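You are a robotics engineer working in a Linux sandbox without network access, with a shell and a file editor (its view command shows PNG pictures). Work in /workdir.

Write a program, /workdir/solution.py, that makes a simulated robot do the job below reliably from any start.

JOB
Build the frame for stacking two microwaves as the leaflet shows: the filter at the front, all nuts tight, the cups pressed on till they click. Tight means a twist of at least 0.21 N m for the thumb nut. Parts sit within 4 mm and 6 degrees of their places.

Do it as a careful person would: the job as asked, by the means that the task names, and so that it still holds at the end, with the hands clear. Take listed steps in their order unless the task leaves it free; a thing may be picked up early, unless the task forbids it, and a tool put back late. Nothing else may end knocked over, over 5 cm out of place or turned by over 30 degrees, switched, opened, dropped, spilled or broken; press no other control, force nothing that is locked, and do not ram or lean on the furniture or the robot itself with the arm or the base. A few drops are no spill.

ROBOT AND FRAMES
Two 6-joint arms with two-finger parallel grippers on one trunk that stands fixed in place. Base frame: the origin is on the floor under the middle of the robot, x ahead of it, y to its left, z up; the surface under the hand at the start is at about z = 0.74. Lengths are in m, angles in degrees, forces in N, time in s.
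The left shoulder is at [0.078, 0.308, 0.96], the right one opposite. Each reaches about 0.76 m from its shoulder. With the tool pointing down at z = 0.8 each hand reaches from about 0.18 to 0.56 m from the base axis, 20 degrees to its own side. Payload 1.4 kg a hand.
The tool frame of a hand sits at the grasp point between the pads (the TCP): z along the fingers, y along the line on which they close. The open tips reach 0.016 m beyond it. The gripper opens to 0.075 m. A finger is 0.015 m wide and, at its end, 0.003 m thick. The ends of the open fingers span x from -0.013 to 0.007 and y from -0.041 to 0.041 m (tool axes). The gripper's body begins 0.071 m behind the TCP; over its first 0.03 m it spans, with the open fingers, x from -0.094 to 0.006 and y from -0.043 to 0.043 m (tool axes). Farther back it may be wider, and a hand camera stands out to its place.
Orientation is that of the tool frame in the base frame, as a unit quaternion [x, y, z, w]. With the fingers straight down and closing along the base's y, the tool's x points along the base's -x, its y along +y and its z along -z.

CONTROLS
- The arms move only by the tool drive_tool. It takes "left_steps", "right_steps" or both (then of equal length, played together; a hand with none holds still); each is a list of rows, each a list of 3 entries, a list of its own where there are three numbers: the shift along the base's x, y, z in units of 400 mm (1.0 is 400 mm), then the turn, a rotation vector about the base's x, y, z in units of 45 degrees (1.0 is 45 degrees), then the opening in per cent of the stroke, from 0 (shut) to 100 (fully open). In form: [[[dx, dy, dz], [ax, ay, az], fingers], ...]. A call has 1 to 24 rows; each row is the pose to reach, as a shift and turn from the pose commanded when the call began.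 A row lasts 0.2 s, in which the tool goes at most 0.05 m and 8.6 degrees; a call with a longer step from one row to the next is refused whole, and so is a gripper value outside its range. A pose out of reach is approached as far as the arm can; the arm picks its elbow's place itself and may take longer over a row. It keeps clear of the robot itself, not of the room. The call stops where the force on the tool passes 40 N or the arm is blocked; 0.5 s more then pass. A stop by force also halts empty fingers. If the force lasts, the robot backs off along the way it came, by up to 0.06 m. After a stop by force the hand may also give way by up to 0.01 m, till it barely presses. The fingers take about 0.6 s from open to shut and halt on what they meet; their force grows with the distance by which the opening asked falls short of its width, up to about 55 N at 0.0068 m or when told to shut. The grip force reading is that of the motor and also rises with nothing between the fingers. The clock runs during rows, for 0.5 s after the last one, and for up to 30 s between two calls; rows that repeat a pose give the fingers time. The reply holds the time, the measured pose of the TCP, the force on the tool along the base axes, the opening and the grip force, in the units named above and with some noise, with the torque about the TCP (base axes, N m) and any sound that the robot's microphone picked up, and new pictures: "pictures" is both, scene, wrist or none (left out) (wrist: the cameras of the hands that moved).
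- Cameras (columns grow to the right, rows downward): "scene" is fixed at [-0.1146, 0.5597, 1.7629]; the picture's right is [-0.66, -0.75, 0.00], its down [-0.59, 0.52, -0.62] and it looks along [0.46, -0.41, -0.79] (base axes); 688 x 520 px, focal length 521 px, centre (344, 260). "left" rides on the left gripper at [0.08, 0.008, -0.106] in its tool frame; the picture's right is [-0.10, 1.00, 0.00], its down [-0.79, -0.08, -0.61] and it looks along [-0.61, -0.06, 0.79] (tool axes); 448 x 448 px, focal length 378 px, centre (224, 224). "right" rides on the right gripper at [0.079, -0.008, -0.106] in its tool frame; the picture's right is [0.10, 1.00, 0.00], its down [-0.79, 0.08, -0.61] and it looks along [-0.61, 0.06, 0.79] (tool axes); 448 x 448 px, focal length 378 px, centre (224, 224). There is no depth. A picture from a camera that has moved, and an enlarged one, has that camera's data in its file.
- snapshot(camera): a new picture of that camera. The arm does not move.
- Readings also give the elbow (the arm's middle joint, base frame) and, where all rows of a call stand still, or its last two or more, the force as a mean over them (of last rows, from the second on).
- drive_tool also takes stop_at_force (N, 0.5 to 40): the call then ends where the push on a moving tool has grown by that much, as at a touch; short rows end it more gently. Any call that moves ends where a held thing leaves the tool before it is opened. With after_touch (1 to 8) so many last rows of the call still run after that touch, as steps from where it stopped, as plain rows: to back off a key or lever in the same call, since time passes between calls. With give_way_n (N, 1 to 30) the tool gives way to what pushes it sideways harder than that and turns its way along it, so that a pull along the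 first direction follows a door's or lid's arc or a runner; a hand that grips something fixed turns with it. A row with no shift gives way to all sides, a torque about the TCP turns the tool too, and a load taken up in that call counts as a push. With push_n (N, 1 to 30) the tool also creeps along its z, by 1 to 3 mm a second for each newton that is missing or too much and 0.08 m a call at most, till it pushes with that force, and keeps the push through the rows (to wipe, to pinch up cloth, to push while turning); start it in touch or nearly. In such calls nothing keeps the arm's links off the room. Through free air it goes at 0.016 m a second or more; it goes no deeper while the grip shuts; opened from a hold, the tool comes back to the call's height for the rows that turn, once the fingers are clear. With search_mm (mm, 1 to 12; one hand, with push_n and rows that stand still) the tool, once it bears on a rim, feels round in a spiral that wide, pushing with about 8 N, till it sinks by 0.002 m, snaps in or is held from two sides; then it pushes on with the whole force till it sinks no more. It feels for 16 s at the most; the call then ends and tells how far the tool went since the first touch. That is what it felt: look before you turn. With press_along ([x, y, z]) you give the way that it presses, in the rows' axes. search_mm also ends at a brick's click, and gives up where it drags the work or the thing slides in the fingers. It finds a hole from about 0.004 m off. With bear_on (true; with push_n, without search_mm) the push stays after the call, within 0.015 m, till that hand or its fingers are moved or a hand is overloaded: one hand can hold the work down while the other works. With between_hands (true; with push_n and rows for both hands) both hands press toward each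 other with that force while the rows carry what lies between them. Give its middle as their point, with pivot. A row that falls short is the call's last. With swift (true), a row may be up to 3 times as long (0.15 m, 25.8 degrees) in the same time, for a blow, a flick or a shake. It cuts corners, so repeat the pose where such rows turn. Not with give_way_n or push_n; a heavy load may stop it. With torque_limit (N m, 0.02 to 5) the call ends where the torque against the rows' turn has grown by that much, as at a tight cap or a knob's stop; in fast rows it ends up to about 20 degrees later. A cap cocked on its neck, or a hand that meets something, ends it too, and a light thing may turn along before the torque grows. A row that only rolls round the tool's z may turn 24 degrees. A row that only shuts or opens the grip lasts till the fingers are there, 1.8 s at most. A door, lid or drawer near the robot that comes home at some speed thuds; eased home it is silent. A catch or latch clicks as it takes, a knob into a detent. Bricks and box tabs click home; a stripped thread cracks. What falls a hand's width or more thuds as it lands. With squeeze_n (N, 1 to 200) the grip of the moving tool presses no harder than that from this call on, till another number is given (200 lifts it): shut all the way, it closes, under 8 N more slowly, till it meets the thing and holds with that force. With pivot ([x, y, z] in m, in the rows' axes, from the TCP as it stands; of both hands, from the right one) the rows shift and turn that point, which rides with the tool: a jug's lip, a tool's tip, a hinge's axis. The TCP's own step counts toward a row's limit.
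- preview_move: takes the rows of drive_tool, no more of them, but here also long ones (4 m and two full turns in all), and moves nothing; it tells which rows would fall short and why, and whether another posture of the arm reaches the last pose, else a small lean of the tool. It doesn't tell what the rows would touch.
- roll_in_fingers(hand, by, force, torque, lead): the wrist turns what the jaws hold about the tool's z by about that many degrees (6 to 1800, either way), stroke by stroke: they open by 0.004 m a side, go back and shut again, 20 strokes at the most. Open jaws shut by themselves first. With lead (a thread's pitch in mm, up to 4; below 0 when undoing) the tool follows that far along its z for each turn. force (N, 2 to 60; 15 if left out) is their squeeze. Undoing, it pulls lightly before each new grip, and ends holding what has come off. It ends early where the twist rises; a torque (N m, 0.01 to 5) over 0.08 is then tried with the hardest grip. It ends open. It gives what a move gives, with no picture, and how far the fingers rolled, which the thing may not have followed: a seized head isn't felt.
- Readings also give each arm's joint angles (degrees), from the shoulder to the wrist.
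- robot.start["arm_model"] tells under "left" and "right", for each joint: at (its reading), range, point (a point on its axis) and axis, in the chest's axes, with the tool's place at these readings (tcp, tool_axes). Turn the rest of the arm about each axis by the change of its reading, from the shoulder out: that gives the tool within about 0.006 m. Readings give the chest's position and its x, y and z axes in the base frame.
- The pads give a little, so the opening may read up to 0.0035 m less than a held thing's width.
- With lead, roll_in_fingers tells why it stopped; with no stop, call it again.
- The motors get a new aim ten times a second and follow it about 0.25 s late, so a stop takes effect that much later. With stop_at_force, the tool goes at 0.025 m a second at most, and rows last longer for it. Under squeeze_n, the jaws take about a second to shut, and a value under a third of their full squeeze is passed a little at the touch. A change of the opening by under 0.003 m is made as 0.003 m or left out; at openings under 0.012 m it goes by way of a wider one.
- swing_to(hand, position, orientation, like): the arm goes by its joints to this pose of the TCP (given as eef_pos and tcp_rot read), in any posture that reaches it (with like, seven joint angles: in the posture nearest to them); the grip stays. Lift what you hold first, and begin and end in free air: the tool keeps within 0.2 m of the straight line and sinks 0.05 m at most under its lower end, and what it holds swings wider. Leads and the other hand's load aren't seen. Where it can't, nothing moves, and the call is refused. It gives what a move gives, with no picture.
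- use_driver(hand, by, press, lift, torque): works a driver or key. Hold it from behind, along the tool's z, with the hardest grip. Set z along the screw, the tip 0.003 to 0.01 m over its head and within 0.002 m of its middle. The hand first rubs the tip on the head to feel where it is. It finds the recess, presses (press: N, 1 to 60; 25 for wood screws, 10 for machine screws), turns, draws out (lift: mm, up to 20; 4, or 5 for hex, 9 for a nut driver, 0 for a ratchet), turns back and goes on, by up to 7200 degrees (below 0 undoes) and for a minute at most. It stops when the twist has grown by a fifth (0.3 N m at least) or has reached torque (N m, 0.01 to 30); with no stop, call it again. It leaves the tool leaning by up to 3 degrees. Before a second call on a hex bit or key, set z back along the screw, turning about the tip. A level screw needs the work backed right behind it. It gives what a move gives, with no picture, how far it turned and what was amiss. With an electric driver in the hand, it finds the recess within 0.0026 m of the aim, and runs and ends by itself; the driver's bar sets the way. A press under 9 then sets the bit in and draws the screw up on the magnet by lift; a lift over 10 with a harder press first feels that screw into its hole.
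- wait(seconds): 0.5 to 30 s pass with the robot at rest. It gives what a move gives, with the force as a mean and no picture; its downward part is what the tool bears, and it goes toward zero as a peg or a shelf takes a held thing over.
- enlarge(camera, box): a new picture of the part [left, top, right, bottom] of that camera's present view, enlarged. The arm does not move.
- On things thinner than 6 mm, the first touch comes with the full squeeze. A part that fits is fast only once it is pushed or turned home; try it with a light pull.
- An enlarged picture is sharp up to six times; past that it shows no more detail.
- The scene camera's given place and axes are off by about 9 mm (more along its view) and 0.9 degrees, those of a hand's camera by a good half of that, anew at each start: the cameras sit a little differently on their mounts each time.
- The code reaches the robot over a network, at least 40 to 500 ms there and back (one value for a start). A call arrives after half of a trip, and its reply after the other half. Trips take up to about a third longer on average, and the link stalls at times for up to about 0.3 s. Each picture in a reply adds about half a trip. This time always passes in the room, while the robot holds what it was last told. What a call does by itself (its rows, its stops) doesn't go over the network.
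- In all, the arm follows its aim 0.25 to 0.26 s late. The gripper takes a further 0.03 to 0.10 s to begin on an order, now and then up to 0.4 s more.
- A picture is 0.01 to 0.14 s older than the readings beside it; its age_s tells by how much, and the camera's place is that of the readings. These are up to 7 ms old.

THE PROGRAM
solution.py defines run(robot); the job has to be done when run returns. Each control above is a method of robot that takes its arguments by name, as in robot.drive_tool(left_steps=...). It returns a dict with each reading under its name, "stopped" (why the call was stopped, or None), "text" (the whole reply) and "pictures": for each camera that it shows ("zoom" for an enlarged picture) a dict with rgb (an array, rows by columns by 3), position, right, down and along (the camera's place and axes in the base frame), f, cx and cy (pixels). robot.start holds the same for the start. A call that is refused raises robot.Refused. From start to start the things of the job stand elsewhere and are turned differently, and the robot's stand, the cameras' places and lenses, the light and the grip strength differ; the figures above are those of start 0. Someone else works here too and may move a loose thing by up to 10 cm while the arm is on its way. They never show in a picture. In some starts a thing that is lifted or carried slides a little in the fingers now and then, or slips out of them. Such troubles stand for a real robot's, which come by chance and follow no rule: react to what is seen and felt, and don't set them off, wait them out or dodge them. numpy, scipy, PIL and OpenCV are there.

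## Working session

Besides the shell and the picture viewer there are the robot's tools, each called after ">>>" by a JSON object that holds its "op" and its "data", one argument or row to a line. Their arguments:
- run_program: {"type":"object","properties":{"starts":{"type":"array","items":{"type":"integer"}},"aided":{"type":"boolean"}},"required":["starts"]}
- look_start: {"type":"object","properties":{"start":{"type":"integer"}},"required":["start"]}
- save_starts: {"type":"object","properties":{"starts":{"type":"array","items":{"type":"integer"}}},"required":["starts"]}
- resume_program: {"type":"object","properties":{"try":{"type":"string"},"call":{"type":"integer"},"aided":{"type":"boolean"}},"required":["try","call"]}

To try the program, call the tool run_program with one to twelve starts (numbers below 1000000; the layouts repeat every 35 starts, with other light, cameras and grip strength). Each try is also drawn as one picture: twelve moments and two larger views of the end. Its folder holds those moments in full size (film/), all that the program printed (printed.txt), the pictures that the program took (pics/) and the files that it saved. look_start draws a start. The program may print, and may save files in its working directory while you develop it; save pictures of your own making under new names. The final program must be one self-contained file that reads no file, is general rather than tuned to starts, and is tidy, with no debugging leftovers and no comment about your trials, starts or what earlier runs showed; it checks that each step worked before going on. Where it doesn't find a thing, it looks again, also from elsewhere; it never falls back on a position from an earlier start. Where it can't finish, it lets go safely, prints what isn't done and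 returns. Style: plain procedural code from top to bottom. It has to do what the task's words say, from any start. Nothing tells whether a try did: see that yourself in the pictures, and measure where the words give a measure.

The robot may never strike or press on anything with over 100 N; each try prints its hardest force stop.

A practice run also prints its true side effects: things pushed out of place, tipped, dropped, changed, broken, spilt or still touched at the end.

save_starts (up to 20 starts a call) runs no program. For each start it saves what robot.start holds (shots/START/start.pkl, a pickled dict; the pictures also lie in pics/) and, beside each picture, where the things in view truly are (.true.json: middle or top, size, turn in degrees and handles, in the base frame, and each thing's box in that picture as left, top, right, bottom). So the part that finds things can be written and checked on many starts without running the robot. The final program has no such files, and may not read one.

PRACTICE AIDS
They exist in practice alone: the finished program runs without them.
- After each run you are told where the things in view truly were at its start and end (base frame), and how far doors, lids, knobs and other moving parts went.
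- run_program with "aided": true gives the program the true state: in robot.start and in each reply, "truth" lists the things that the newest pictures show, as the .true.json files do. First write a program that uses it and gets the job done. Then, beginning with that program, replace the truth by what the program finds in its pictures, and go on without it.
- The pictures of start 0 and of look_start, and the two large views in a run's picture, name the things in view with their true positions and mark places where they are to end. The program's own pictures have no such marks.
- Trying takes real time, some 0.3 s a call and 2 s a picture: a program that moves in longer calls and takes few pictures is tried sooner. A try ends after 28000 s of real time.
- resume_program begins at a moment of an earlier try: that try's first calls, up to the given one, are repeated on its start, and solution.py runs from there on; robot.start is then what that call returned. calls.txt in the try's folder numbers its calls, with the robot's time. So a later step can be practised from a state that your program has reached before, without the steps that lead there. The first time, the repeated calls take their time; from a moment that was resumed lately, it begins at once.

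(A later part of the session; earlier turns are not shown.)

```bash
cd /workdir; cat src/10_* src/20_* src/30_*
```

```text
"""Builds the stacking frame for two microwaves with two soft arms.

One Kalman filter holds the errors of both arms and cameras and the pose of
every part. Edge models of the parts, fitted to the pictures, feed it.
Lengths are in metres, joint angles in degrees, poses are 4 x 4 matrices.
"""
import contextlib
import math

import cv2
import numpy as np
from scipy.ndimage import gaussian_filter1d
from scipy.spatial import ConvexHull
from scipy.spatial.transform import Rotation

MM = 0.001
DEG = math.pi / 180
TABLE = 0.74
SIDE = {'left': 1, 'right': -1}
OTHER = {'left': 'right', 'right': 'left'}
RANDOM = np.random.default_rng(1)


# ---------------------------------------------------------------- poses

def shift(x=0.0, y=0.0, z=0.0):
    pose = np.eye(4)
    pose[:3, 3] = x, y, z
    return pose


def turn(axis, degrees):
    i, j = (axis + 1) % 3, (axis + 2) % 3
    pose = np.eye(4)
    pose[i, i] = pose[j, j] = math.cos(degrees * DEG)
    pose[j, i] = math.sin(degrees * DEG)
    pose[i, j] = -pose[j, i]
    return pose


def twist(six):
    """The pose that a shift and a rotation vector stand for."""
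    pose = shift(*six[:3])
    pose[:3, :3] = cv2.Rodrigues(np.array(six[3:], float))[0]
    return pose


def untwist(pose):
    return np.r_[pose[:3, 3], Rotation.from_matrix(pose[:3, :3]).as_rotvec()]


def inverse(pose):
    back = np.eye(4)
    back[:3, :3] = pose[:3, :3].T
    back[:3, 3] = -pose[:3, :3].T @ pose[:3, 3]
    return back


def about(point, step, rotation):
    """The motion that turns by a rotation vector about a point, and shifts that point by a step."""
    return shift(*point) @ twist(np.r_[step, rotation]) @ shift(*-np.array(point))


def adjoint(pose):
    """Carries a small twist from a pose's own axes into its parent's."""
    out = np.zeros((6, 6))
    out[:3, :3] = out[3:, 3:] = pose[:3, :3]
    out[:3, 3:] = np.cross(pose[:3, 3], pose[:3, :3].T).T
    return out


def moved(pose, points):
    return np.asarray(points, float) @ pose[:3, :3].T + pose[:3, 3]


def between(a, b, share):
    step = untwist(inverse(a) @ b)
    return a @ twist(step * share)


def angle_between(a, b):
    cosine = (np.sum(a[:3, :3] * b[:3, :3]) - 1) / 2
    return math.acos(min(1.0, max(-1.0, cosine))) / DEG


def spread(x, y, z, about_x, about_y, about_z):
    """A covariance from deviations in millimetres and degrees."""
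    return np.diag(np.array([x * MM, y * MM, z * MM,
                             about_x * DEG, about_y * DEG, about_z * DEG]) ** 2)


DOWN = turn(1, 180)


def pointing(yaw=0.0, tilt=0.0, side=0.0):
    """The tool turned by yaw, its fingers tilted forward and sideways from straight down."""
    return turn(2, yaw) @ turn(0, side) @ turn(1, -tilt) @ DOWN


# ---------------------------------------------------------------- arm kinematics

LOW = np.array([-148.0, -88, 19, -88, 2, -118])
HIGH = np.array([173.0, 118, 175, 88, 178, 118])
USABLE_LOW = LOW + (0, 0, 16, 0, 0, 0)  # the elbow does not really straighten as far as it reads
JOINT_AXIS = (2, 1, 1, 1, 0, 2)
FLANGE = shift(-0.044, 0, -0.1663) @ DOWN


def arm_frames(hand, q):
    """The frame behind each of the six joints, then the tool's."""
    s = SIDE[hand]
    frames = [shift(0.06, 0.3 * s, 0.96) @ turn(2, -s * q[0])]
    frames.append(frames[-1] @ shift(0.02) @ turn(1, q[1]))
    frames.append(frames[-1] @ shift(z=0.264) @ turn(1, q[2] - 90))
    frames.append(frames[-1] @ shift(0.245, 0, 0.06) @ turn(1, q[3] - 90))
    frames.append(frames[-1] @ shift(z=-0.074) @ turn(0, s * (q[4] - 90)))
    frames.append(frames[-1] @ turn(2, s * q[5]))
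    frames.append(frames[-1] @ FLANGE)
    return np.array(frames)


def joint_twists(hand, frames):
    """One column for each joint: the twist about the origin for a radian of it."""
    s = SIDE[hand]
    axes = frames[range(6), :3, JOINT_AXIS] * np.array([-s, 1, 1, 1, s, s])[:, None]
    return np.c_[np.cross(frames[:6, :3, 3], axes), axes].T


def arm_joints(hand, tool):
    """The joint angles for a tool pose, or None out of reach."""
    s = SIDE[hand]
    wrist = tool[:3, 3] - 0.044 * tool[:3, 0] - 0.1663 * tool[:3, 2] - [0.06, 0.3 * s, 0.96]
    swing = math.atan2(wrist[1], wrist[0]) / DEG
    local = turn(2, -swing) @ tool
    pitch = math.atan2(local[0, 2], -local[2, 2])
    side = math.asin(min(1.0, max(-1.0, local[1, 2]))) / DEG
    out = math.hypot(wrist[0], wrist[1]) - 0.02 - 0.074 * math.sin(pitch)
    up = wrist[2] + 0.074 * math.cos(pitch)
    upper, fore = 0.264, math.hypot(0.245, 0.06)
    cosine = (out ** 2 + up ** 2 - upper ** 2 - fore ** 2) / (2 * upper * fore)
    if abs(cosine) > 1:
        return None
    bend = math.acos(cosine)
    shoulder = math.atan2(out, up) - math.atan2(fore * math.sin(bend), upper + fore * cosine)
    elbow = bend + math.atan2(0.06, 0.245)
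    rest = turn(0, -side) @ turn(1, pitch / DEG) @ local @ DOWN
    return np.array([-s * swing, shoulder / DEG, elbow / DEG, 180 - (pitch + shoulder + elbow) / DEG,
                     90 + s * side, s * math.atan2(rest[1, 0], rest[0, 0]) / DEG])


def weight_torques(hand, q, load=None):
    """What the arm's weight, and a load (mass, place in the tool frame), do to each joint."""
    frames = arm_frames(hand, q)
    at = frames[:, :3, 3]
    masses = [(1, 1.3, (at[1] + at[2]) / 2), (2, 0.9, (at[2] + at[3]) / 2),
              (3, 0.45, (at[3] + at[4]) / 2), (4, 0.35, at[4]),
              (5, 0.8, moved(frames[6], (-0.044, 0, -0.1)))]
    if load:
        masses.append((5, load[0], moved(frames[6], load[1])))
    wrenches = np.zeros((6, 6))
    for last, mass, place in masses:
        wrenches[:last + 1] += 9.81 * mass * np.array([0, 0, -1, -place[1], place[0], 0])
    return np.sum(wrenches * joint_twists(hand, frames).T, axis=1)


# ---------------------------------------------------------------- shapes, in millimetres

def block(x, y, z):
    return np.array([(a, b, c) for a in x for b in y for c in z], float)


def ring(x, y, z, radius, count=48):
    angles = np.linspace(0, 2 * math.pi, count + 1)
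    return np.c_[x + radius * np.cos(angles), y + radius * np.sin(angles), np.full(count + 1, z)]


def drum(x, y, z, radius):
    return np.vstack([ring(x, y, end, radius, 12)[:-1] for end in z])


def outline(corners):
    return [np.array([a, b], float) for a, b in zip(corners, list(corners[1:]) + [corners[0]])]


def rectangle(x, y, z):
    return outline([(x[0], y[0], z), (x[1], y[0], z), (x[1], y[1], z), (x[0], y[1], z)])


def uprights(corners, z):
    return [np.array([(x, y, z[0]), (x, y, z[1])], float) for x, y in corners]


def block_edges(x, y, z):
    return rectangle(x, y, z[0]) + rectangle(x, y, z[1]) + uprights([(a, b) for a in x for b in y], z)


def hull_planes(points):
    """Rows (normal, offset) that are negative inside the points' hull, in metres."""
    return np.unique(np.round(ConvexHull(np.asarray(points) * MM).equations, 6), axis=0)


def filling(corners, step):
    """Balls (x, y, z, radius) that roughly fill the box round some corners, in metres."""
    low, high = corners.min(axis=0), corners.max(axis=0)
    radius = min((high - low).min() / 2, step / 2)
    axes = [np.linspace(a + radius, b - radius, int(math.ceil((b - a - 2 * radius) / step)) + 1)
            for a, b in zip(low, high)]
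    return np.array([(*centre, radius) for centre in block(*axes)]) * MM


def shape(solids, edges=(), rounds=(), mass=0.0):
    """Convex solids for hiding and touching, sampled edges, and upright cylinders for their outlines."""
    points, tangents, groups = [np.zeros((0, 3))], [np.zeros((0, 3))], []
    for group, line in enumerate(edges):
        for a, b in zip(line[:-1], line[1:]):
            length = np.linalg.norm(b - a)
            count = int(math.ceil(length / (0.7 if length < 60 else 1.5)))
            points.append(a + (b - a) * (np.arange(count)[:, None] + 0.5) / count)
            tangents.append(np.tile((b - a) / length, (count, 1)))
            groups += [group] * count
    corners = np.vstack(solids)
    return dict(points=np.vstack(points) * MM, tangents=np.vstack(tangents), groups=np.array(groups, int),
                rounds=np.array(rounds, float) * MM, solids=[hull_planes(solid) for solid in solids],
                corners=corners * MM, size=np.ptp(corners, axis=0).max() * MM, mass=mass,
                balls=np.vstack([filling(solid, 12) for solid in solids]))


STUDS = [(x, y) for x in (-130, 130) for y in (-230, 230)]


def plate_shape():
    solids = [block((-160, 160), (-260, 260), (0, 3))]
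    edges = rectangle((-159.7, 159.7), (-259.7, 259.7), 2.7) + rectangle((-110, -70), (-70, 70), 3.4)
    for x, y in STUDS:
        boss = (x - 9.5, x + 9.5), (y - 9.5, y + 9.5), (3, 11)
        solids += [block(*boss), drum(x, y, (3, 83), 4)]
        edges += [ring(x, y, 82.8, 3.45, 16)]
    return shape(solids, edges, [(x, y, 14, 81, 3.9) for x, y in STUDS])


def pillar_shape():
    edges = []
    for quarter in range(4):
        face = []
        for z in (-25, 25):
            face += [np.array(pair, float) for pair in (
                [(20, -20, z), (20, -3.3, z)], [(20, 3.3, z), (20, 20, z)], [(10.55, -10.55, z), (10.55, 10.55, z)])]
        face += uprights([(20, 20)], (-25, 25)) + uprights([(20, -2.25), (20, 2.25)], (-21, 21))
        edges += [moved(turn(2, 90 * quarter), line) for line in face]
    return shape([block((-20, 20), (-20, 20), (-25, 25))], edges, mass=0.05)


def panel_shape(length, mass, slots=()):
    sides = (-length / 2, length / 2), (-1.5, 1.5), (-24, 24)
    edges = block_edges(*sides)
    for x in slots:
        for y in sides[1]:
            edges += outline([(x - 4, y, -14.75), (x + 4, y, -14.75), (x + 4, y, 14.75), (x - 4, y, 14.75)])
    return shape([block(*sides)], edges, mass=mass)


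def rail_shape():
    sides = (-205, 232.5), (-22.5, 22.5), (-5, 5)
    edges = block_edges(*sides) + rectangle((213.25, 220.25), (-10.75, 10.75), 5)
    edges += [ring(x, 0, 5, 4.95, 24) for x in (-130, 130)] + [ring(x, 0, 12, 4.0, 24) for x in (-180, 180)]
    return shape([block(*sides)] + [drum(x, 0, (5, 12), 4.5) for x in (-180, 180)], edges, mass=0.45)


def nut_shape():
    edges = [ring(0, 0, 7.25, 14), ring(0, 0, 7.25, 4.35), ring(0, 0, -2.75, 14.2), ring(0, 0, -7.25, 8),
             ring(0, 0, -7.25, 4.35)]
    return shape([drum(0, 0, (-2.75, 7.25), 14.3), drum(0, 0, (-7.25, -2.75), 8)], edges,
                 [(0, 0, -2.5, 7, 14.4)], mass=0.02)


def cup_shape():
    edges = [ring(0, 0, -9, 20), ring(0, 0, 9, 20), ring(0, 0, 9, 17.45)]
    return shape([drum(0, 0, (-9, 9), 20)], edges, [(0, 0, -9, 9, 20)], mass=0.02)


def stop_shape():
    body, tongue = ((-7, 7), (-18, 18), (-15.5, 24.5)), ((-2.75, 2.75), (-9.5, 9.5), (-24.5, -15.5))
    rounded = (-6.6, 6.6), (-17.6, 17.6), (-15.1, 24.1)
    return shape([block(*rounded), block(*tongue)], block_edges(*rounded) + block_edges(*tongue), mass=0.02)


PANELS = ('short vent', 'long vent', 'filter')
SHAPE = {
    'plate': plate_shape(), 'pillar': pillar_shape(), 'rail': rail_shape(), 'filter': panel_shape(430, 0.07),
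    'short vent': panel_shape(230, 0.15, range(-80, 81, 20)), 'long vent': panel_shape(430, 0.28, range(-180, 181, 20)),
    'nut': nut_shape(), 'cup': cup_shape(), 'stop': stop_shape(),
}

# A finger's cross-sections in the tool frame: z, x from, x to, thickness.
FINGER = np.array([(16, -7, 5, 3), (0, -20, 5, 6), (-22, -40, 4, 11), (-38, -60, 3, 19), (-57, -97, 2, 27)], float)
FINGER_SOLIDS = {s: [hull_planes(np.vstack([block((a, b), (0, s * thick), (z,)) for z, a, b, thick in FINGER[i:i + 2]]))
                     for i in range(len(FINGER) - 1)] for s in (1, -1)}
TOOL_BLOCKS = [block((-97, 2), (-46, 46), (-85, -57)), block((-75, -13), (-31, 31), (-200, -85)),
               block((-142, -75), (-31, 31), (-215, -140)), block((70, 101), (-20, 20), (-135, -106)),
               block((-15, 75), (-16, 16), (-160, -128))]
LINK_BLOCKS = {1: block((-40, 40), (-45, 45), (-35, 300)), 2: block((-35, 280), (-42, 42), (-30, 98)),
               3: block((-35, 35), (-35, 35), (-100, 30))}
ROBOT_BLOCKS = [block((-400, 162), (-425, 425), (794, 858)), block((-60, 60), (-80, 80), (858, 1400))] + [
    block((10, 115), (y - 50, y + 50), (858, 1000)) for y in (-300, 300)]


def finger_balls():
    balls = []
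    for z in (14.5, 10, 5, 0, -6, -13, -21, -30, -40, -50):
        a, b, thick = (np.interp(-z, -FINGER[:, 0], FINGER[:, i]) for i in (1, 2, 3))
        for x in np.linspace(a + thick / 2, b - thick / 2, int((b - a) / max(thick, 5)) + 1):
            balls.append((x, thick / 2, z, thick / 2))
    return np.array(balls) * MM


FINGER_BALLS = finger_balls()
TOOL_BALLS = np.vstack([filling(corners, 26) for corners in TOOL_BLOCKS]) + (0, 0, 0, 0.004)
LINK_BALLS = {link: filling(corners, 80) for link, corners in LINK_BLOCKS.items()}
TOOL_SOLIDS = [hull_planes(corners) for corners in TOOL_BLOCKS]
LINK_SOLIDS = {link: hull_planes(corners) for link, corners in LINK_BLOCKS.items()}
ROBOT_SOLIDS = [hull_planes(corners) for corners in ROBOT_BLOCKS]
TABLE_SOLID = hull_planes(block((100, 1200), (-1000, 1000), (600, 740)))
LEAFLET_SOLID = hull_planes(np.vstack([block((290, 500), (-330, 330), (0,)), block((400, 500), (-330, 330), (320,))]))


def placed(planes, pose, grow=0.0):
    planes = planes @ inverse(pose)
    planes[:, 3] -= grow
    return planes


def arm_solids(hand, grow=0.0):
    frames = true_frames(hand, true_joints(hand))
    solids = [placed(planes, frames[link], grow) for link, planes in LINK_SOLIDS.items()]
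    solids += [placed(planes, frames[6], grow) for planes in TOOL_SOLIDS]
    for s, pieces in FINGER_SOLIDS.items():
        solids += [placed(planes, frames[6] @ shift(y=s * ARM[hand]['opening'] / 2), grow) for planes in pieces]
    return solids


def body_solids(name, grow=0.0):
    pose = where(name)
    return [placed(planes, pose, grow) for planes in SHAPE[BODY[name]['kind']]['solids']]


def things():
    return [name for name, body in BODY.items() if body['kind']]


def bundle(solids):
    """All planes in one array, with the row at which each solid begins."""
    return np.vstack(solids), np.cumsum([0] + [len(planes) for planes in solids[:-1]])


# ---------------------------------------------------------------- the filter

SIZE = 248
BODY = {}    # name: kind, parent, pose in the parent's frame, columns in the filter
ARM = {}     # hand: readings, command, error terms, what it holds
FILTER = {}  # covariance, free columns
ARM_TERMS = np.r_[[0.0] * 6, 0.045, 0.1, 0.3, 0.9, 0.16, -0.1, 0.56, [0.0] * 6]
ARM_TERMS_SPREAD = np.r_[[2.5] * 6, 0.03, 0.06, 0.25, 0.4, 0.08, 0.08, 0.15, [0.04] * 6]
POSTURE = ('q', 'rounding', 'swung')
WANDER = np.array([0.03, 0.03, 0.04, 0.05, 0.05, 0.07])


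def put_body(name, kind, parent, pose, cov):
    """Enters a body, or enters it anew, knowing nothing of it but this."""
    columns = BODY[name]['columns'] if name in BODY else FILTER['free'].pop()
    BODY[name] = dict(kind=kind, parent=parent, pose=pose, columns=columns)
    FILTER['cov'][columns] = FILTER['cov'][:, columns] = 0
    FILTER['cov'][columns, columns] = cov


def forget(name):
    FILTER['free'].append(BODY.pop(name)['columns'])


def wander_columns(hand):
    return slice(ARM[hand]['columns'].stop - 6, ARM[hand]['columns'].stop)


def loosen(name, cov):
    """Adds to the doubt about a body's pose, or about a hand's joint angles."""
    columns = wander_columns(name) if name in SIDE else BODY[name]['columns']
    FILTER['cov'][columns, columns] += cov


def weight_of(hand):
    held = ARM[hand]['held']
    return held and (SHAPE[BODY[held]['kind']]['mass'], BODY[held]['pose'][:3, 3])


def error_terms(hand, q):
    """How zero offsets, flex, backlash, the shortfall of a stretched arm and wander add to the joint readings."""
    torques, each = weight_torques(hand, q, weight_of(hand)), np.eye(6)
    backlash = np.c_[each[3] * math.tanh(torques[3] / 0.3), each[0] * ARM[hand]['swung']]
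    shortfall = np.array([0, -0.488, 1, -0.512, 0, 0]) / math.tan(np.clip(q[2] - 13.8, 17, 90) * DEG) ** 2
    return np.c_[each, np.diag(torques)[:, 1:5], backlash, shortfall, each]


def joint_errors(hand, q):
    return error_terms(hand, q) @ ARM[hand]['terms']


def true_joints(hand):
    return ARM[hand]['q'] + joint_errors(hand, ARM[hand]['q'])


def true_frames(hand, q):
    return BODY[hand + ' base']['pose'] @ arm_frames(hand, q)


def locate(name):
    """A body's or hand's pose in the room, and its twist's derivative by the filter's state."""
    if name is None:
        return np.eye(4), np.zeros((6, SIZE))
    if name in SIDE:
        arm = ARM[name]
        terms = error_terms(name, arm['q'])
        frames = true_frames(name, arm['q'] + terms @ arm['terms'])
        slope = locate(name + ' base')[1]
        slope[:, arm['columns']] = joint_twists(name, frames) @ terms * DEG
        return frames[6] @ arm['rounding'], slope
    pose, slope = locate(BODY[name]['parent'])
    pose = pose @ BODY[name]['pose']
    slope[:, BODY[name]['columns']] = adjoint(pose)
    return pose, slope


def where(name):
    if name is None or name in SIDE:
        return locate(name)[0]
    return where(BODY[name]['parent']) @ BODY[name]['pose']


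def relative(name, frame):
    """A body's pose in another's frame, with the derivative of its twist in its own axes."""
    pose, slope = locate(name)
    base, base_slope = locate(frame)
    return inverse(base) @ pose, adjoint(inverse(pose)) @ (slope - base_slope)


def doubt(name, frame):
    slope = relative(name, frame)[1]
    return slope @ FILTER['cov'] @ slope.T


def correct(change):
    for body in BODY.values():
        body['pose'] = body['pose'] @ twist(change[body['columns']])
    for arm in ARM.values():
        arm['terms'] = arm['terms'] + change[arm['columns']]


def fuse(name, frame, measured, information, pull=0.0):
    """Takes in a measured pose of one body in another's frame."""
    pose, slope = relative(name, frame)
    cross = FILTER['cov'] @ slope.T
    gain = cross @ np.linalg.inv(np.eye(6) + 1.002 * information @ slope @ cross)
    cov = FILTER['cov'] - gain @ information @ cross.T
    FILTER['cov'] = (cov + cov.T) / 2
    correct(gain @ (pull + information @ untwist(inverse(pose) @ measured)))


def adjust(prior, sightings):
    """Solves for the state from a prior (covariance, poses, arm terms) and all plate sightings at once."""
    cov, poses, terms = prior
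    now = {hand: {key: arm[key] for key in POSTURE} for hand, arm in ARM.items()}
    for _ in range(3):
        normal, gradient, back = np.zeros((SIZE, SIZE)), np.zeros(SIZE), np.zeros(SIZE)
        for name, pose in poses.items():
            back[BODY[name]['columns']] = untwist(inverse(BODY[name]['pose']) @ pose)
        for hand, arm in ARM.items():
            back[arm['columns']] = terms[hand] - arm['terms']
        for hand, posture, fit in sightings:
            ARM[hand].update(posture)
            pose, slope = relative('plate', hand + ' camera')
            wander = slope[:, ARM[hand]['columns']][:, -6:] * WANDER
            slope[:, ARM[hand]['columns']][:, -6:] = 0
            blur = np.linalg.inv(np.eye(6) + fit['information'] @ wander @ wander.T)
            normal += slope.T @ blur @ fit['information'] @ slope
            gradient += slope.T @ blur @ (fit['pull'] + fit['information'] @ untwist(inverse(pose) @ fit['pose']))
        blend = np.linalg.inv(np.eye(SIZE) + cov @ normal)
        correct(blend @ (cov @ gradient + back))
    FILTER['cov'] = (blend @ cov + cov @ blend.T) / 2
    for hand, posture in now.items():
        ARM[hand].update(posture)


def assume(name, frame, pose, cov):
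    """Takes in that a body has about this pose in another's frame."""
    fuse(name, frame, pose, np.linalg.inv(cov))


def attach(name, parent):
    """Lets a body ride with another from now on."""
    pose, slope = relative(name, parent)
    step = np.eye(SIZE)
    step[BODY[name]['columns']] = slope
    FILTER['cov'] = step @ FILTER['cov'] @ step.T
    BODY[name].update(parent=parent, pose=pose)


def tool_reading(reply, hand):
    pose = shift(*reply[hand + '_eef_pos'])
    pose[:3, :3] = Rotation.from_quat(reply[hand + '_tcp_rot']).as_matrix()
    return pose


def joint_reading(reply, hand):
    return np.array(reply[hand + '_joint angles'], float)[[0, 1, 3, 4, 5, 6]]


def take_readings(reply):
    """Notes where the arms are; their wander is forgotten as the joints move on."""
    for hand, arm in ARM.items():
        q, read = joint_reading(reply, hand), tool_reading(reply, hand)
        travel = q - arm['q']
        keep = np.exp(-np.linalg.norm(travel) / 40 - 0.05 * (np.abs(travel).max() > 0.15))
        wander = wander_columns(hand)
        FILTER['cov'][wander] *= keep
        FILTER['cov'][:, wander] *= keep
        FILTER['cov'][wander, wander] += np.diag(WANDER ** 2 * (1 - keep ** 2))
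        arm['terms'][-6:] *= keep
        arm.update(q=q, read=read, rounding=inverse(arm_frames(hand, q)[6]) @ read,
                   swung=float(np.clip(arm['swung'] + travel[0] / 0.14, -1, 1)),
                   opening=reply[hand + '_opening'], squeeze=reply[hand + '_gripper_force'],
                   force=np.array(reply[hand + '_contact_force'], float), twist=reply[hand + '_wrist_torque'][2])


def camera_pose(picture):
    pose = shift(*picture['position'])
    axes = np.array([picture['right'], picture['down'], picture['along']], float).T
    pose[:3, :3] = Rotation.from_matrix(axes).as_matrix()
    return pose


def anchor(hand, tool):
    """Takes in that, at one tool pose, the point between the fingers is where it is read."""
    posture = {key: ARM[hand][key] for key in POSTURE}
    ARM[hand].update(q=arm_joints(hand, tool), rounding=np.eye(4), swung=0.0)
    assume(hand, None, tool, spread(2, 2, 4, 1e3, 1e3, 1e3))
    ARM[hand].update(posture)


def reset_filter(start):
    """Enters what is known before any picture has been studied: the usual errors of the arms and the cameras' mounts."""
    BODY.clear()
    count = len(ARM_TERMS)
    FILTER.update(cov=np.zeros((SIZE, SIZE)), free=[slice(i - 6, i) for i in range(SIZE, 2 * count, -6)])
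    for hand, columns in zip(SIDE, (slice(0, count), slice(count, 2 * count))):
        FILTER['cov'][columns, columns] = np.diag(ARM_TERMS_SPREAD ** 2)
        ARM[hand].update(columns=columns, terms=ARM_TERMS.copy())
        foot = shift(0.06, 0.3 * SIDE[hand], 0.96)
        to_foot = adjoint(foot)
        put_body(hand + ' base', None, None, foot @ turn(1, -0.9) @ inverse(foot),
                 to_foot @ spread(20, 20, 20, 0.5, 0.4, 0.3) @ to_foot.T)
        mount = inverse(tool_reading(start, hand)) @ camera_pose(start['pictures'][hand])
        put_body(hand + ' camera', None, hand, mount, spread(3, 3, 7, 0.6, 0.6, 0.6))
    for hand, s in SIDE.items():
        anchor(hand, shift(0.35, 0.3 * s, 0.85) @ DOWN)
    put_body('plate', 'plate', None, shift(0.43, 0, TABLE), spread(80, 80, 0.01, 0.001, 0.001, 10))


def start_filter(start):
    for hand in SIDE:
        ARM[hand] = dict(q=joint_reading(start, hand), rounding=np.eye(4), swung=0.0, command=tool_reading(start, hand),
                         synced=False, grip=100.0, held=None, margin=0.004, berth=0.02)
    reset_filter(start)
    take_readings(start)
```

```bash
cd /workdir; cat src/50_*
```

```text
# ---------------------------------------------------------------- moving the arms

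FRICTION = np.array([0.3, 0.6, 0.5, 0.35, 0.35, 0.3])  # by how much each joint trails its command
STIFFNESS = np.array([80, 80, 80, 10, 10, 10]) * DEG
LEVER = np.array([0.5, 0.5, 0.4, 0.28, 0.22, 0.15]) * DEG
OWN_BODY = bundle(ROBOT_SOLIDS)
PARK = np.array([-35.0, -15, 95, 75, 90, 0])
UP = np.array([0, 0, 1.0])
RETREAT = 0.015
LIFT = shift(z=RETREAT)
SOUNDS = []
MISSED = {}  # kind: where a part was when it fell, or where it was looked for in vain


class Setback(Exception):
    """A step did not work out."""


def lost(name, how):
    """Gives up a part that is not where it should be; the setback to raise."""
    kind = BODY[name]['kind']
    MISSED[kind] = where(name)
    if BODY[name]['parent'] in SIDE:
        ARM[BODY[name]['parent']]['held'] = None
    forget(name)
    return Setback('a %s %s' % (kind, how))


def call(robot, control, **arguments):
    try:
        reply = getattr(robot, control)(**arguments)
    except robot.Refused as refusal:
        raise Setback('%s was refused: %s' % (control, refusal))
    if 'left_eef_pos' in reply:
        take_readings(reply)
    SOUNDS.extend(line for line in reply['text'].splitlines() if line.startswith('heard'))
    dbg_call(control, arguments, reply)  #dbg
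    return reply


def send(robot, hand, poses, hold=0, pictures='none', **options):
    """Plays commanded tool poses, with the hand's present grip."""
    arm, poses = ARM[hand], list(poses) + [poses[-1]] * hold
    for first in range(0, len(poses), 24):
        before, some = arm['command'], poses[first:first + 24]
        options[hand + '_steps'] = [[((pose[:3, 3] - before[:3, 3]) / 0.4).tolist(),
                                     (untwist(pose @ inverse(before))[3:] / (45 * DEG)).tolist(), arm['grip']] for pose in some]
        reply = call(robot, 'drive_tool', pictures=pictures, **options)
        arm['command'] = some[-1]
        if reply['stopped'] or 'out of reach' in reply['text']:
            arm.update(command=arm['read'], synced=False)
            if 'other arm' in reply['text']:
                ARM[OTHER[hand]]['berth'] = min(0.04, ARM[OTHER[hand]]['berth'] + 0.005)
            break
    if arm['held'] and (arm['opening'] < 1.2 * MM or 'left the tool' in (reply['stopped'] or '')):
        raise lost(arm['held'], 'slipped out of the fingers')
    return reply


def snapshot(robot, hand):
    """A picture by a hand's camera, with fresh readings, taken at rest."""
    return make_view(send(robot, hand, [ARM[hand]['command']], pictures='wrist')['pictures'][hand], hand + ' camera')


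def synchronise(robot, hand):
    """Makes the commanded pose known again after a stop; the tool must be in free air."""
    arm = ARM[hand]
    if not arm['synced']:
        arm['synced'] = True
        call(robot, 'swing_to', hand=hand, position=arm['command'][:3, 3].tolist(),
             orientation=Rotation.from_matrix(arm['command'][:3, :3]).as_quat().tolist())


def solve(hand, tool):
    """True joint angles for a tool pose in the room, or None."""
    return arm_joints(hand, inverse(BODY[hand + ' base']['pose']) @ tool)


def as_read(hand, q):
    read = q
    for _ in range(4):
        read = q - joint_errors(hand, read)
    return read


def joint_room(hand, q):
    """Degrees left to the nearest joint limit."""
    if q is None:
        return -99.0
    q = q - ARM[hand]['terms'][:6]
    return min((q - USABLE_LOW).min(), (HIGH - q).min())


def fixtures(hand, ignore=(), floor=0.04):
    """The solids that a hand must keep clear of; the floor stands for all that may lie on the table unseen."""
    solids = [placed(TABLE_SOLID, shift(z=floor)), placed(LEAFLET_SOLID, where('plate'))] + ROBOT_SOLIDS
    for name in things():
        if name not in ignore and BODY[name]['parent'] != hand:
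            solids += body_solids(name)
    return solids


def obstacles(hand):
    """The fixtures and the other arm, with the room that it needs to lower what it holds."""
    other = ARM[OTHER[hand]]
    solids = arm_solids(OTHER[hand], other['berth'])
    if other['held']:
        drop = np.clip(where(other['held'])[2, 3] - TABLE - 0.03, 0, 0.08)
        solids += [placed(planes, shift(z=-drop)) for planes in solids]
    return bundle(fixtures(hand) + solids)


def tool_balls(opening, load=None):
    """Balls that fill the gripper, and the load (kind, pose in the tool frame) if there is one."""
    finger = FINGER_BALLS + (0, opening / 2, 0, 0)
    racks = [(x, s * (opening / 2 + 0.015), -0.066, 0.012) for x in (-0.085, -0.05, -0.012) for s in (1, -1)]
    balls = [finger, finger * (1, -1, 1, 1), racks, TOOL_BALLS]
    if load:
        own = SHAPE[load[0]]['balls']
        balls.append(np.c_[moved(load[1], own[:, :3]), own[:, 3]])
    return np.vstack(balls)


def load_of(hand):
    held = ARM[hand]['held']
    return held and (BODY[held]['kind'], BODY[held]['pose'])


def gap(scene, centres, radii):
    planes, starts = scene
    depths = np.maximum.reduceat(planes[:, :3] @ centres.T + planes[:, 3:], starts, axis=0)
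    return (depths.min(axis=0) - radii).min()


def clearance(hand, q, scene, balls):
    """The room round an arm, or what is left of the margin that its controller keeps from the robot's body."""
    frames = true_frames(hand, q)
    parts = [(frames[6], balls), (frames[2], LINK_BALLS[2]), (frames[3], LINK_BALLS[3])]
    room = gap(scene, np.vstack([moved(frame, own[:, :3]) for frame, own in parts]),
               np.concatenate([own[:, 3] for _, own in parts]))
    if frames[6, 0, 3] > 0.38 or room < 0:
        return room
    read = arm_frames(hand, q - joint_errors(hand, q))[6]
    return min(room, gap(OWN_BODY, moved(read, balls[:, :3]), balls[:, 3]) - ARM[hand]['margin'])


def travel(a, b):
    """Roughly how far some part of the arm goes between two postures, in metres."""
    return np.linalg.norm((b - a) * LEVER)


def plan(hand, goal, margin=0.025):
    """Postures by way of which the arm gets to the goal with room to spare, or None."""
    scene, balls = obstacles(hand), tool_balls(max(ARM[hand]['opening'], ARM[hand]['grip'] * 0.75 * MM), load_of(hand))
    start = true_joints(hand)
    ends = [(q, clearance(hand, q, scene, balls) - MM) for q in (start, goal)]

    def free(a, b):
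        for share in RANDOM.permutation(np.linspace(0, 1, int(travel(a, b) / 0.015) + 2)):
            q = a + (b - a) * share
            if clearance(hand, q, scene, balls) < min([margin] + [room + 0.1 * travel(q, end) for end, room in ends]):
                return False
        return True

    if free(start, goal):
        return [goal]
    for scatter in (6, 12, 20, 35):
        ways = []
        for _ in range(60):
            offset = (RANDOM.normal(size=6) * (0.5, 0.7, 0.7, 1, 0.5, 0.5) - (0, 0.7, 0.3, 0, 0, 0)) * scatter
            shares = RANDOM.uniform(0, 1, 1) if RANDOM.random() < 0.4 else RANDOM.uniform(0, 0.2, 2) * (1, -1) + (0, 1)
            ways.append([start] + [np.clip(start + (goal - start) * share + offset, USABLE_LOW + 5, HIGH - 5)
                                   for share in shares] + [goal])
        for way in sorted(ways, key=lambda way: sum(map(travel, way[:-1], way[1:]))):
            if all(map(free, way[:-1], way[1:])):
                return way[1:]
    return None


def rows_to(hand, before, after, pace):
    """Commanded poses from one commanded posture to another, at a share of the top speed."""
    count = 1
    while True:
        poses = [arm_frames(hand, before + (after - before) * i / count)[6] for i in range(count + 1)]
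        worst = max(max(np.linalg.norm(a[:3, 3] - b[:3, 3]) / 0.048, angle_between(a, b) / 8.3)
                    for a, b in zip(poses[:-1], poses[1:])) / pace
        if worst <= 1:
            return poses[1:]
        count = int(math.ceil(count * worst))


def sag(hand, q):
    """What has to be added to the joints' commands to bear the load."""
    return (weight_torques(hand, q) - weight_torques(hand, q, weight_of(hand))) / STIFFNESS


def bearing(hand, point, force):
    """What has to be added to the joints' commands for a point of the tool to bear on something with a force."""
    frames = true_frames(hand, true_joints(hand))
    return np.r_[force, np.cross(moved(frames[6], point), force)] @ joint_twists(hand, frames) / STIFFNESS


def commands(hand, postures, pace, extras=None):
    """Commanded poses that lead the arm through true postures, ahead of it by what its joints trail and by some extras."""
    arm = ARM[hand]
    postures = [as_read(hand, q) for q in [solve(hand, where(hand))] + postures]
    before, poses = arm_joints(hand, arm['command']), []
    ahead, turned = before - postures[0] - sag(hand, postures[0]), postures[0]
    for q, extra in zip(postures[1:], extras or [0.0] * len(postures)):
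        moving = np.abs(q - turned) * LEVER > 0.15 * MM
        ahead = np.where(moving, np.sign(q - turned) * FRICTION, ahead)
        turned = np.where(moving, q, turned)
        after = np.clip(q + ahead + sag(hand, q) + extra, LOW, HIGH)
        poses += rows_to(hand, before, after, pace)
        before = after
    return poses


def go(robot, hand, q):
    """Goes to a posture through free air; False if there is no way."""
    way, load = plan(hand, q), load_of(hand)
    if not way:
        return False
    synchronise(robot, hand)
    reply = send(robot, hand, commands(hand, way, 0.4 if load and load[0] not in COLOUR else 1.0), 1)
    if reply['stopped']:
        raise Setback('the %s arm was stopped on its way' % hand)
    return 'other arm' not in reply['text']


def park(robot, hand):
    if travel(true_joints(hand), PARK) > 0.05:
        go(robot, hand, PARK)


def line(start, goal, step):
    """Poses along the straight way to a goal."""
    count = int(max(np.linalg.norm(goal[:3, 3] - start[:3, 3]), angle_between(start, goal) * 0.004) / step) + 1
    return [between(start, goal, (i + 1) / count) for i in range(count)]


def postures_for(hand, tools):
    postures = [solve(hand, tool) for tool in tools]
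    if min(joint_room(hand, q) for q in postures) < -2:
        raise Setback('a pose is out of reach')
    return postures


def glide(robot, hand, goal, step=0.02, hold=1):
    """Takes the tool along a straight line; the other hand makes way if need be."""
    for _ in range(2):
        reply = send(robot, hand, commands(hand, postures_for(hand, line(where(hand), goal, step)), 1.0), hold)
        if 'other arm' not in reply['text'] or ARM[OTHER[hand]]['held']:
            return
        park(robot, OTHER[hand])


def miss(hand, goal, points):
    """How far some points of the tool are from where the goal has them."""
    return moved(where(hand), points) - moved(goal, points)


def backed(command, back, distance):
    """A command moved by a distance along a retreat, which is given as a motion of the room."""
    return between(command, back @ command, distance / RETREAT)


def sink(robot, hand, depth, back=LIFT):
    """Lowers the command slowly, or moves it against another retreat."""
    steps = np.linspace(0, depth, min(5, int(abs(depth) / MM) + 1) + int(abs(depth) / 0.008) + 1)[1:]
    send(robot, hand, [backed(ARM[hand]['command'], back, -step) for step in steps], 1)


def come_in(robot, hand, command, back=LIFT):
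    """Goes to a command by way of a short retreat, so that the joints' friction always acts alike."""
    way = [backed(command, back, away * MM) for away in (15, 15, 11, 7, 4, 2, 0)]
    send(robot, hand, line(ARM[hand]['command'], way[0], 0.01) + way[1:], 1)


def hover(robot, hand, goal, points, near, tries=4, back=LIFT, askew=1.5):
    """Brings some points of the tool to their goals, correcting the command by what the readings show."""
    centre = moved(goal, np.mean(points, axis=0))
    for attempt in range(tries):
        off = miss(hand, goal, points)
        dbg_hover(hand, goal, off)  #dbg
        if max(np.linalg.norm(off * (1, 1, 0.3), axis=1).max() / near, angle_between(where(hand), goal) / askew) < 1 + attempt / 5:
            return
        error = untwist(shift(*-centre) @ where(hand) @ inverse(goal) @ shift(*centre))
        gain = 0.9 if np.abs(off).max() > 5 * MM else np.array([0.65, 0.65, 0.45, 0.5, 0.5, 0.5])
        come_in(robot, hand, about(centre, *np.split(-gain * error, 2)) @ ARM[hand]['command'], back)


def press(robot, hand, point, force, pace=0.3):
    """Sets the joints' commands off their readings so that a point of the tool bears on something with a force."""
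    arm = ARM[hand]
    before = arm_joints(hand, arm['command'])
    after = np.clip(arm_joints(hand, arm['read']) + bearing(hand, point, force) + sag(hand, arm['q']), LOW, HIGH)
    return send(robot, hand, rows_to(hand, before, after, min(pace, travel(before, after) * 8 + 0.01)), 1)


def relax(robot, hand):
    """Takes the push out of an arm that touches something."""
    press(robot, hand, (0, 0, 0), np.zeros(3))


def want_opening(hand, opening):
    """Sets the opening that the next rows ask for."""
    ARM[hand]['grip'] = float(np.clip(opening / 0.075 * 100, 0, 100))


def set_grip(robot, hand, opening, hold=0, **options):
    want_opening(hand, opening)
    return send(robot, hand, [ARM[hand]['command']], hold, **options)


def viewing_pose(hand, target, distance, attitude):
    """The tool pose with this attitude that shows the target above the fingers in the picture."""
    ray = np.array([0, -0.2, 1]) / math.hypot(0.2, 1)
    offset = moved(attitude @ BODY[hand + ' camera']['pose'], ray * distance)
    return shift(*(np.array(target) - offset)) @ attitude


def look(robot, hand, target, distance, yaw, tilt, side=0.0, name=None):
    """A picture of a point, from the reachable place most like the one asked for that shows it, and a panel from aside."""
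    scene, balls = obstacles(hand), tool_balls(ARM[hand]['opening'], load_of(hand))
    screens = ROBOT_SOLIDS + arm_solids(OTHER[hand]) + [
        planes for other in things() if other not in (name, ARM[hand]['held']) for planes in body_solids(other)]
    changes = block(range(-120, 121, 15), range(-48, 49, 8), (0, -0.15, 0.15, 0.3, 0.6, 1.0))
    for more_yaw, more_tilt, farther in changes[np.argsort(np.sum((changes / (30, 12, 0.15)) ** 2, axis=1))]:
        tool = viewing_pose(hand, target, distance * (1 + farther), pointing(yaw + more_yaw, tilt + more_tilt, side))
        eye, q = (tool @ BODY[hand + ' camera']['pose'])[:3, 3], solve(hand, tool)
        if name and BODY[name]['kind'] in PANELS and abs((eye - target) @ where(name)[:3, 1]) < 0.42 * np.linalg.norm(eye - target):
            continue
        if joint_room(hand, q) < 4 or clearance(hand, q, scene, balls) < 0.025:
            continue
        if not hidden(eye, np.array([target], float), screens, 0.025)[0] and go(robot, hand, q):
            return snapshot(robot, hand)
    return None
```

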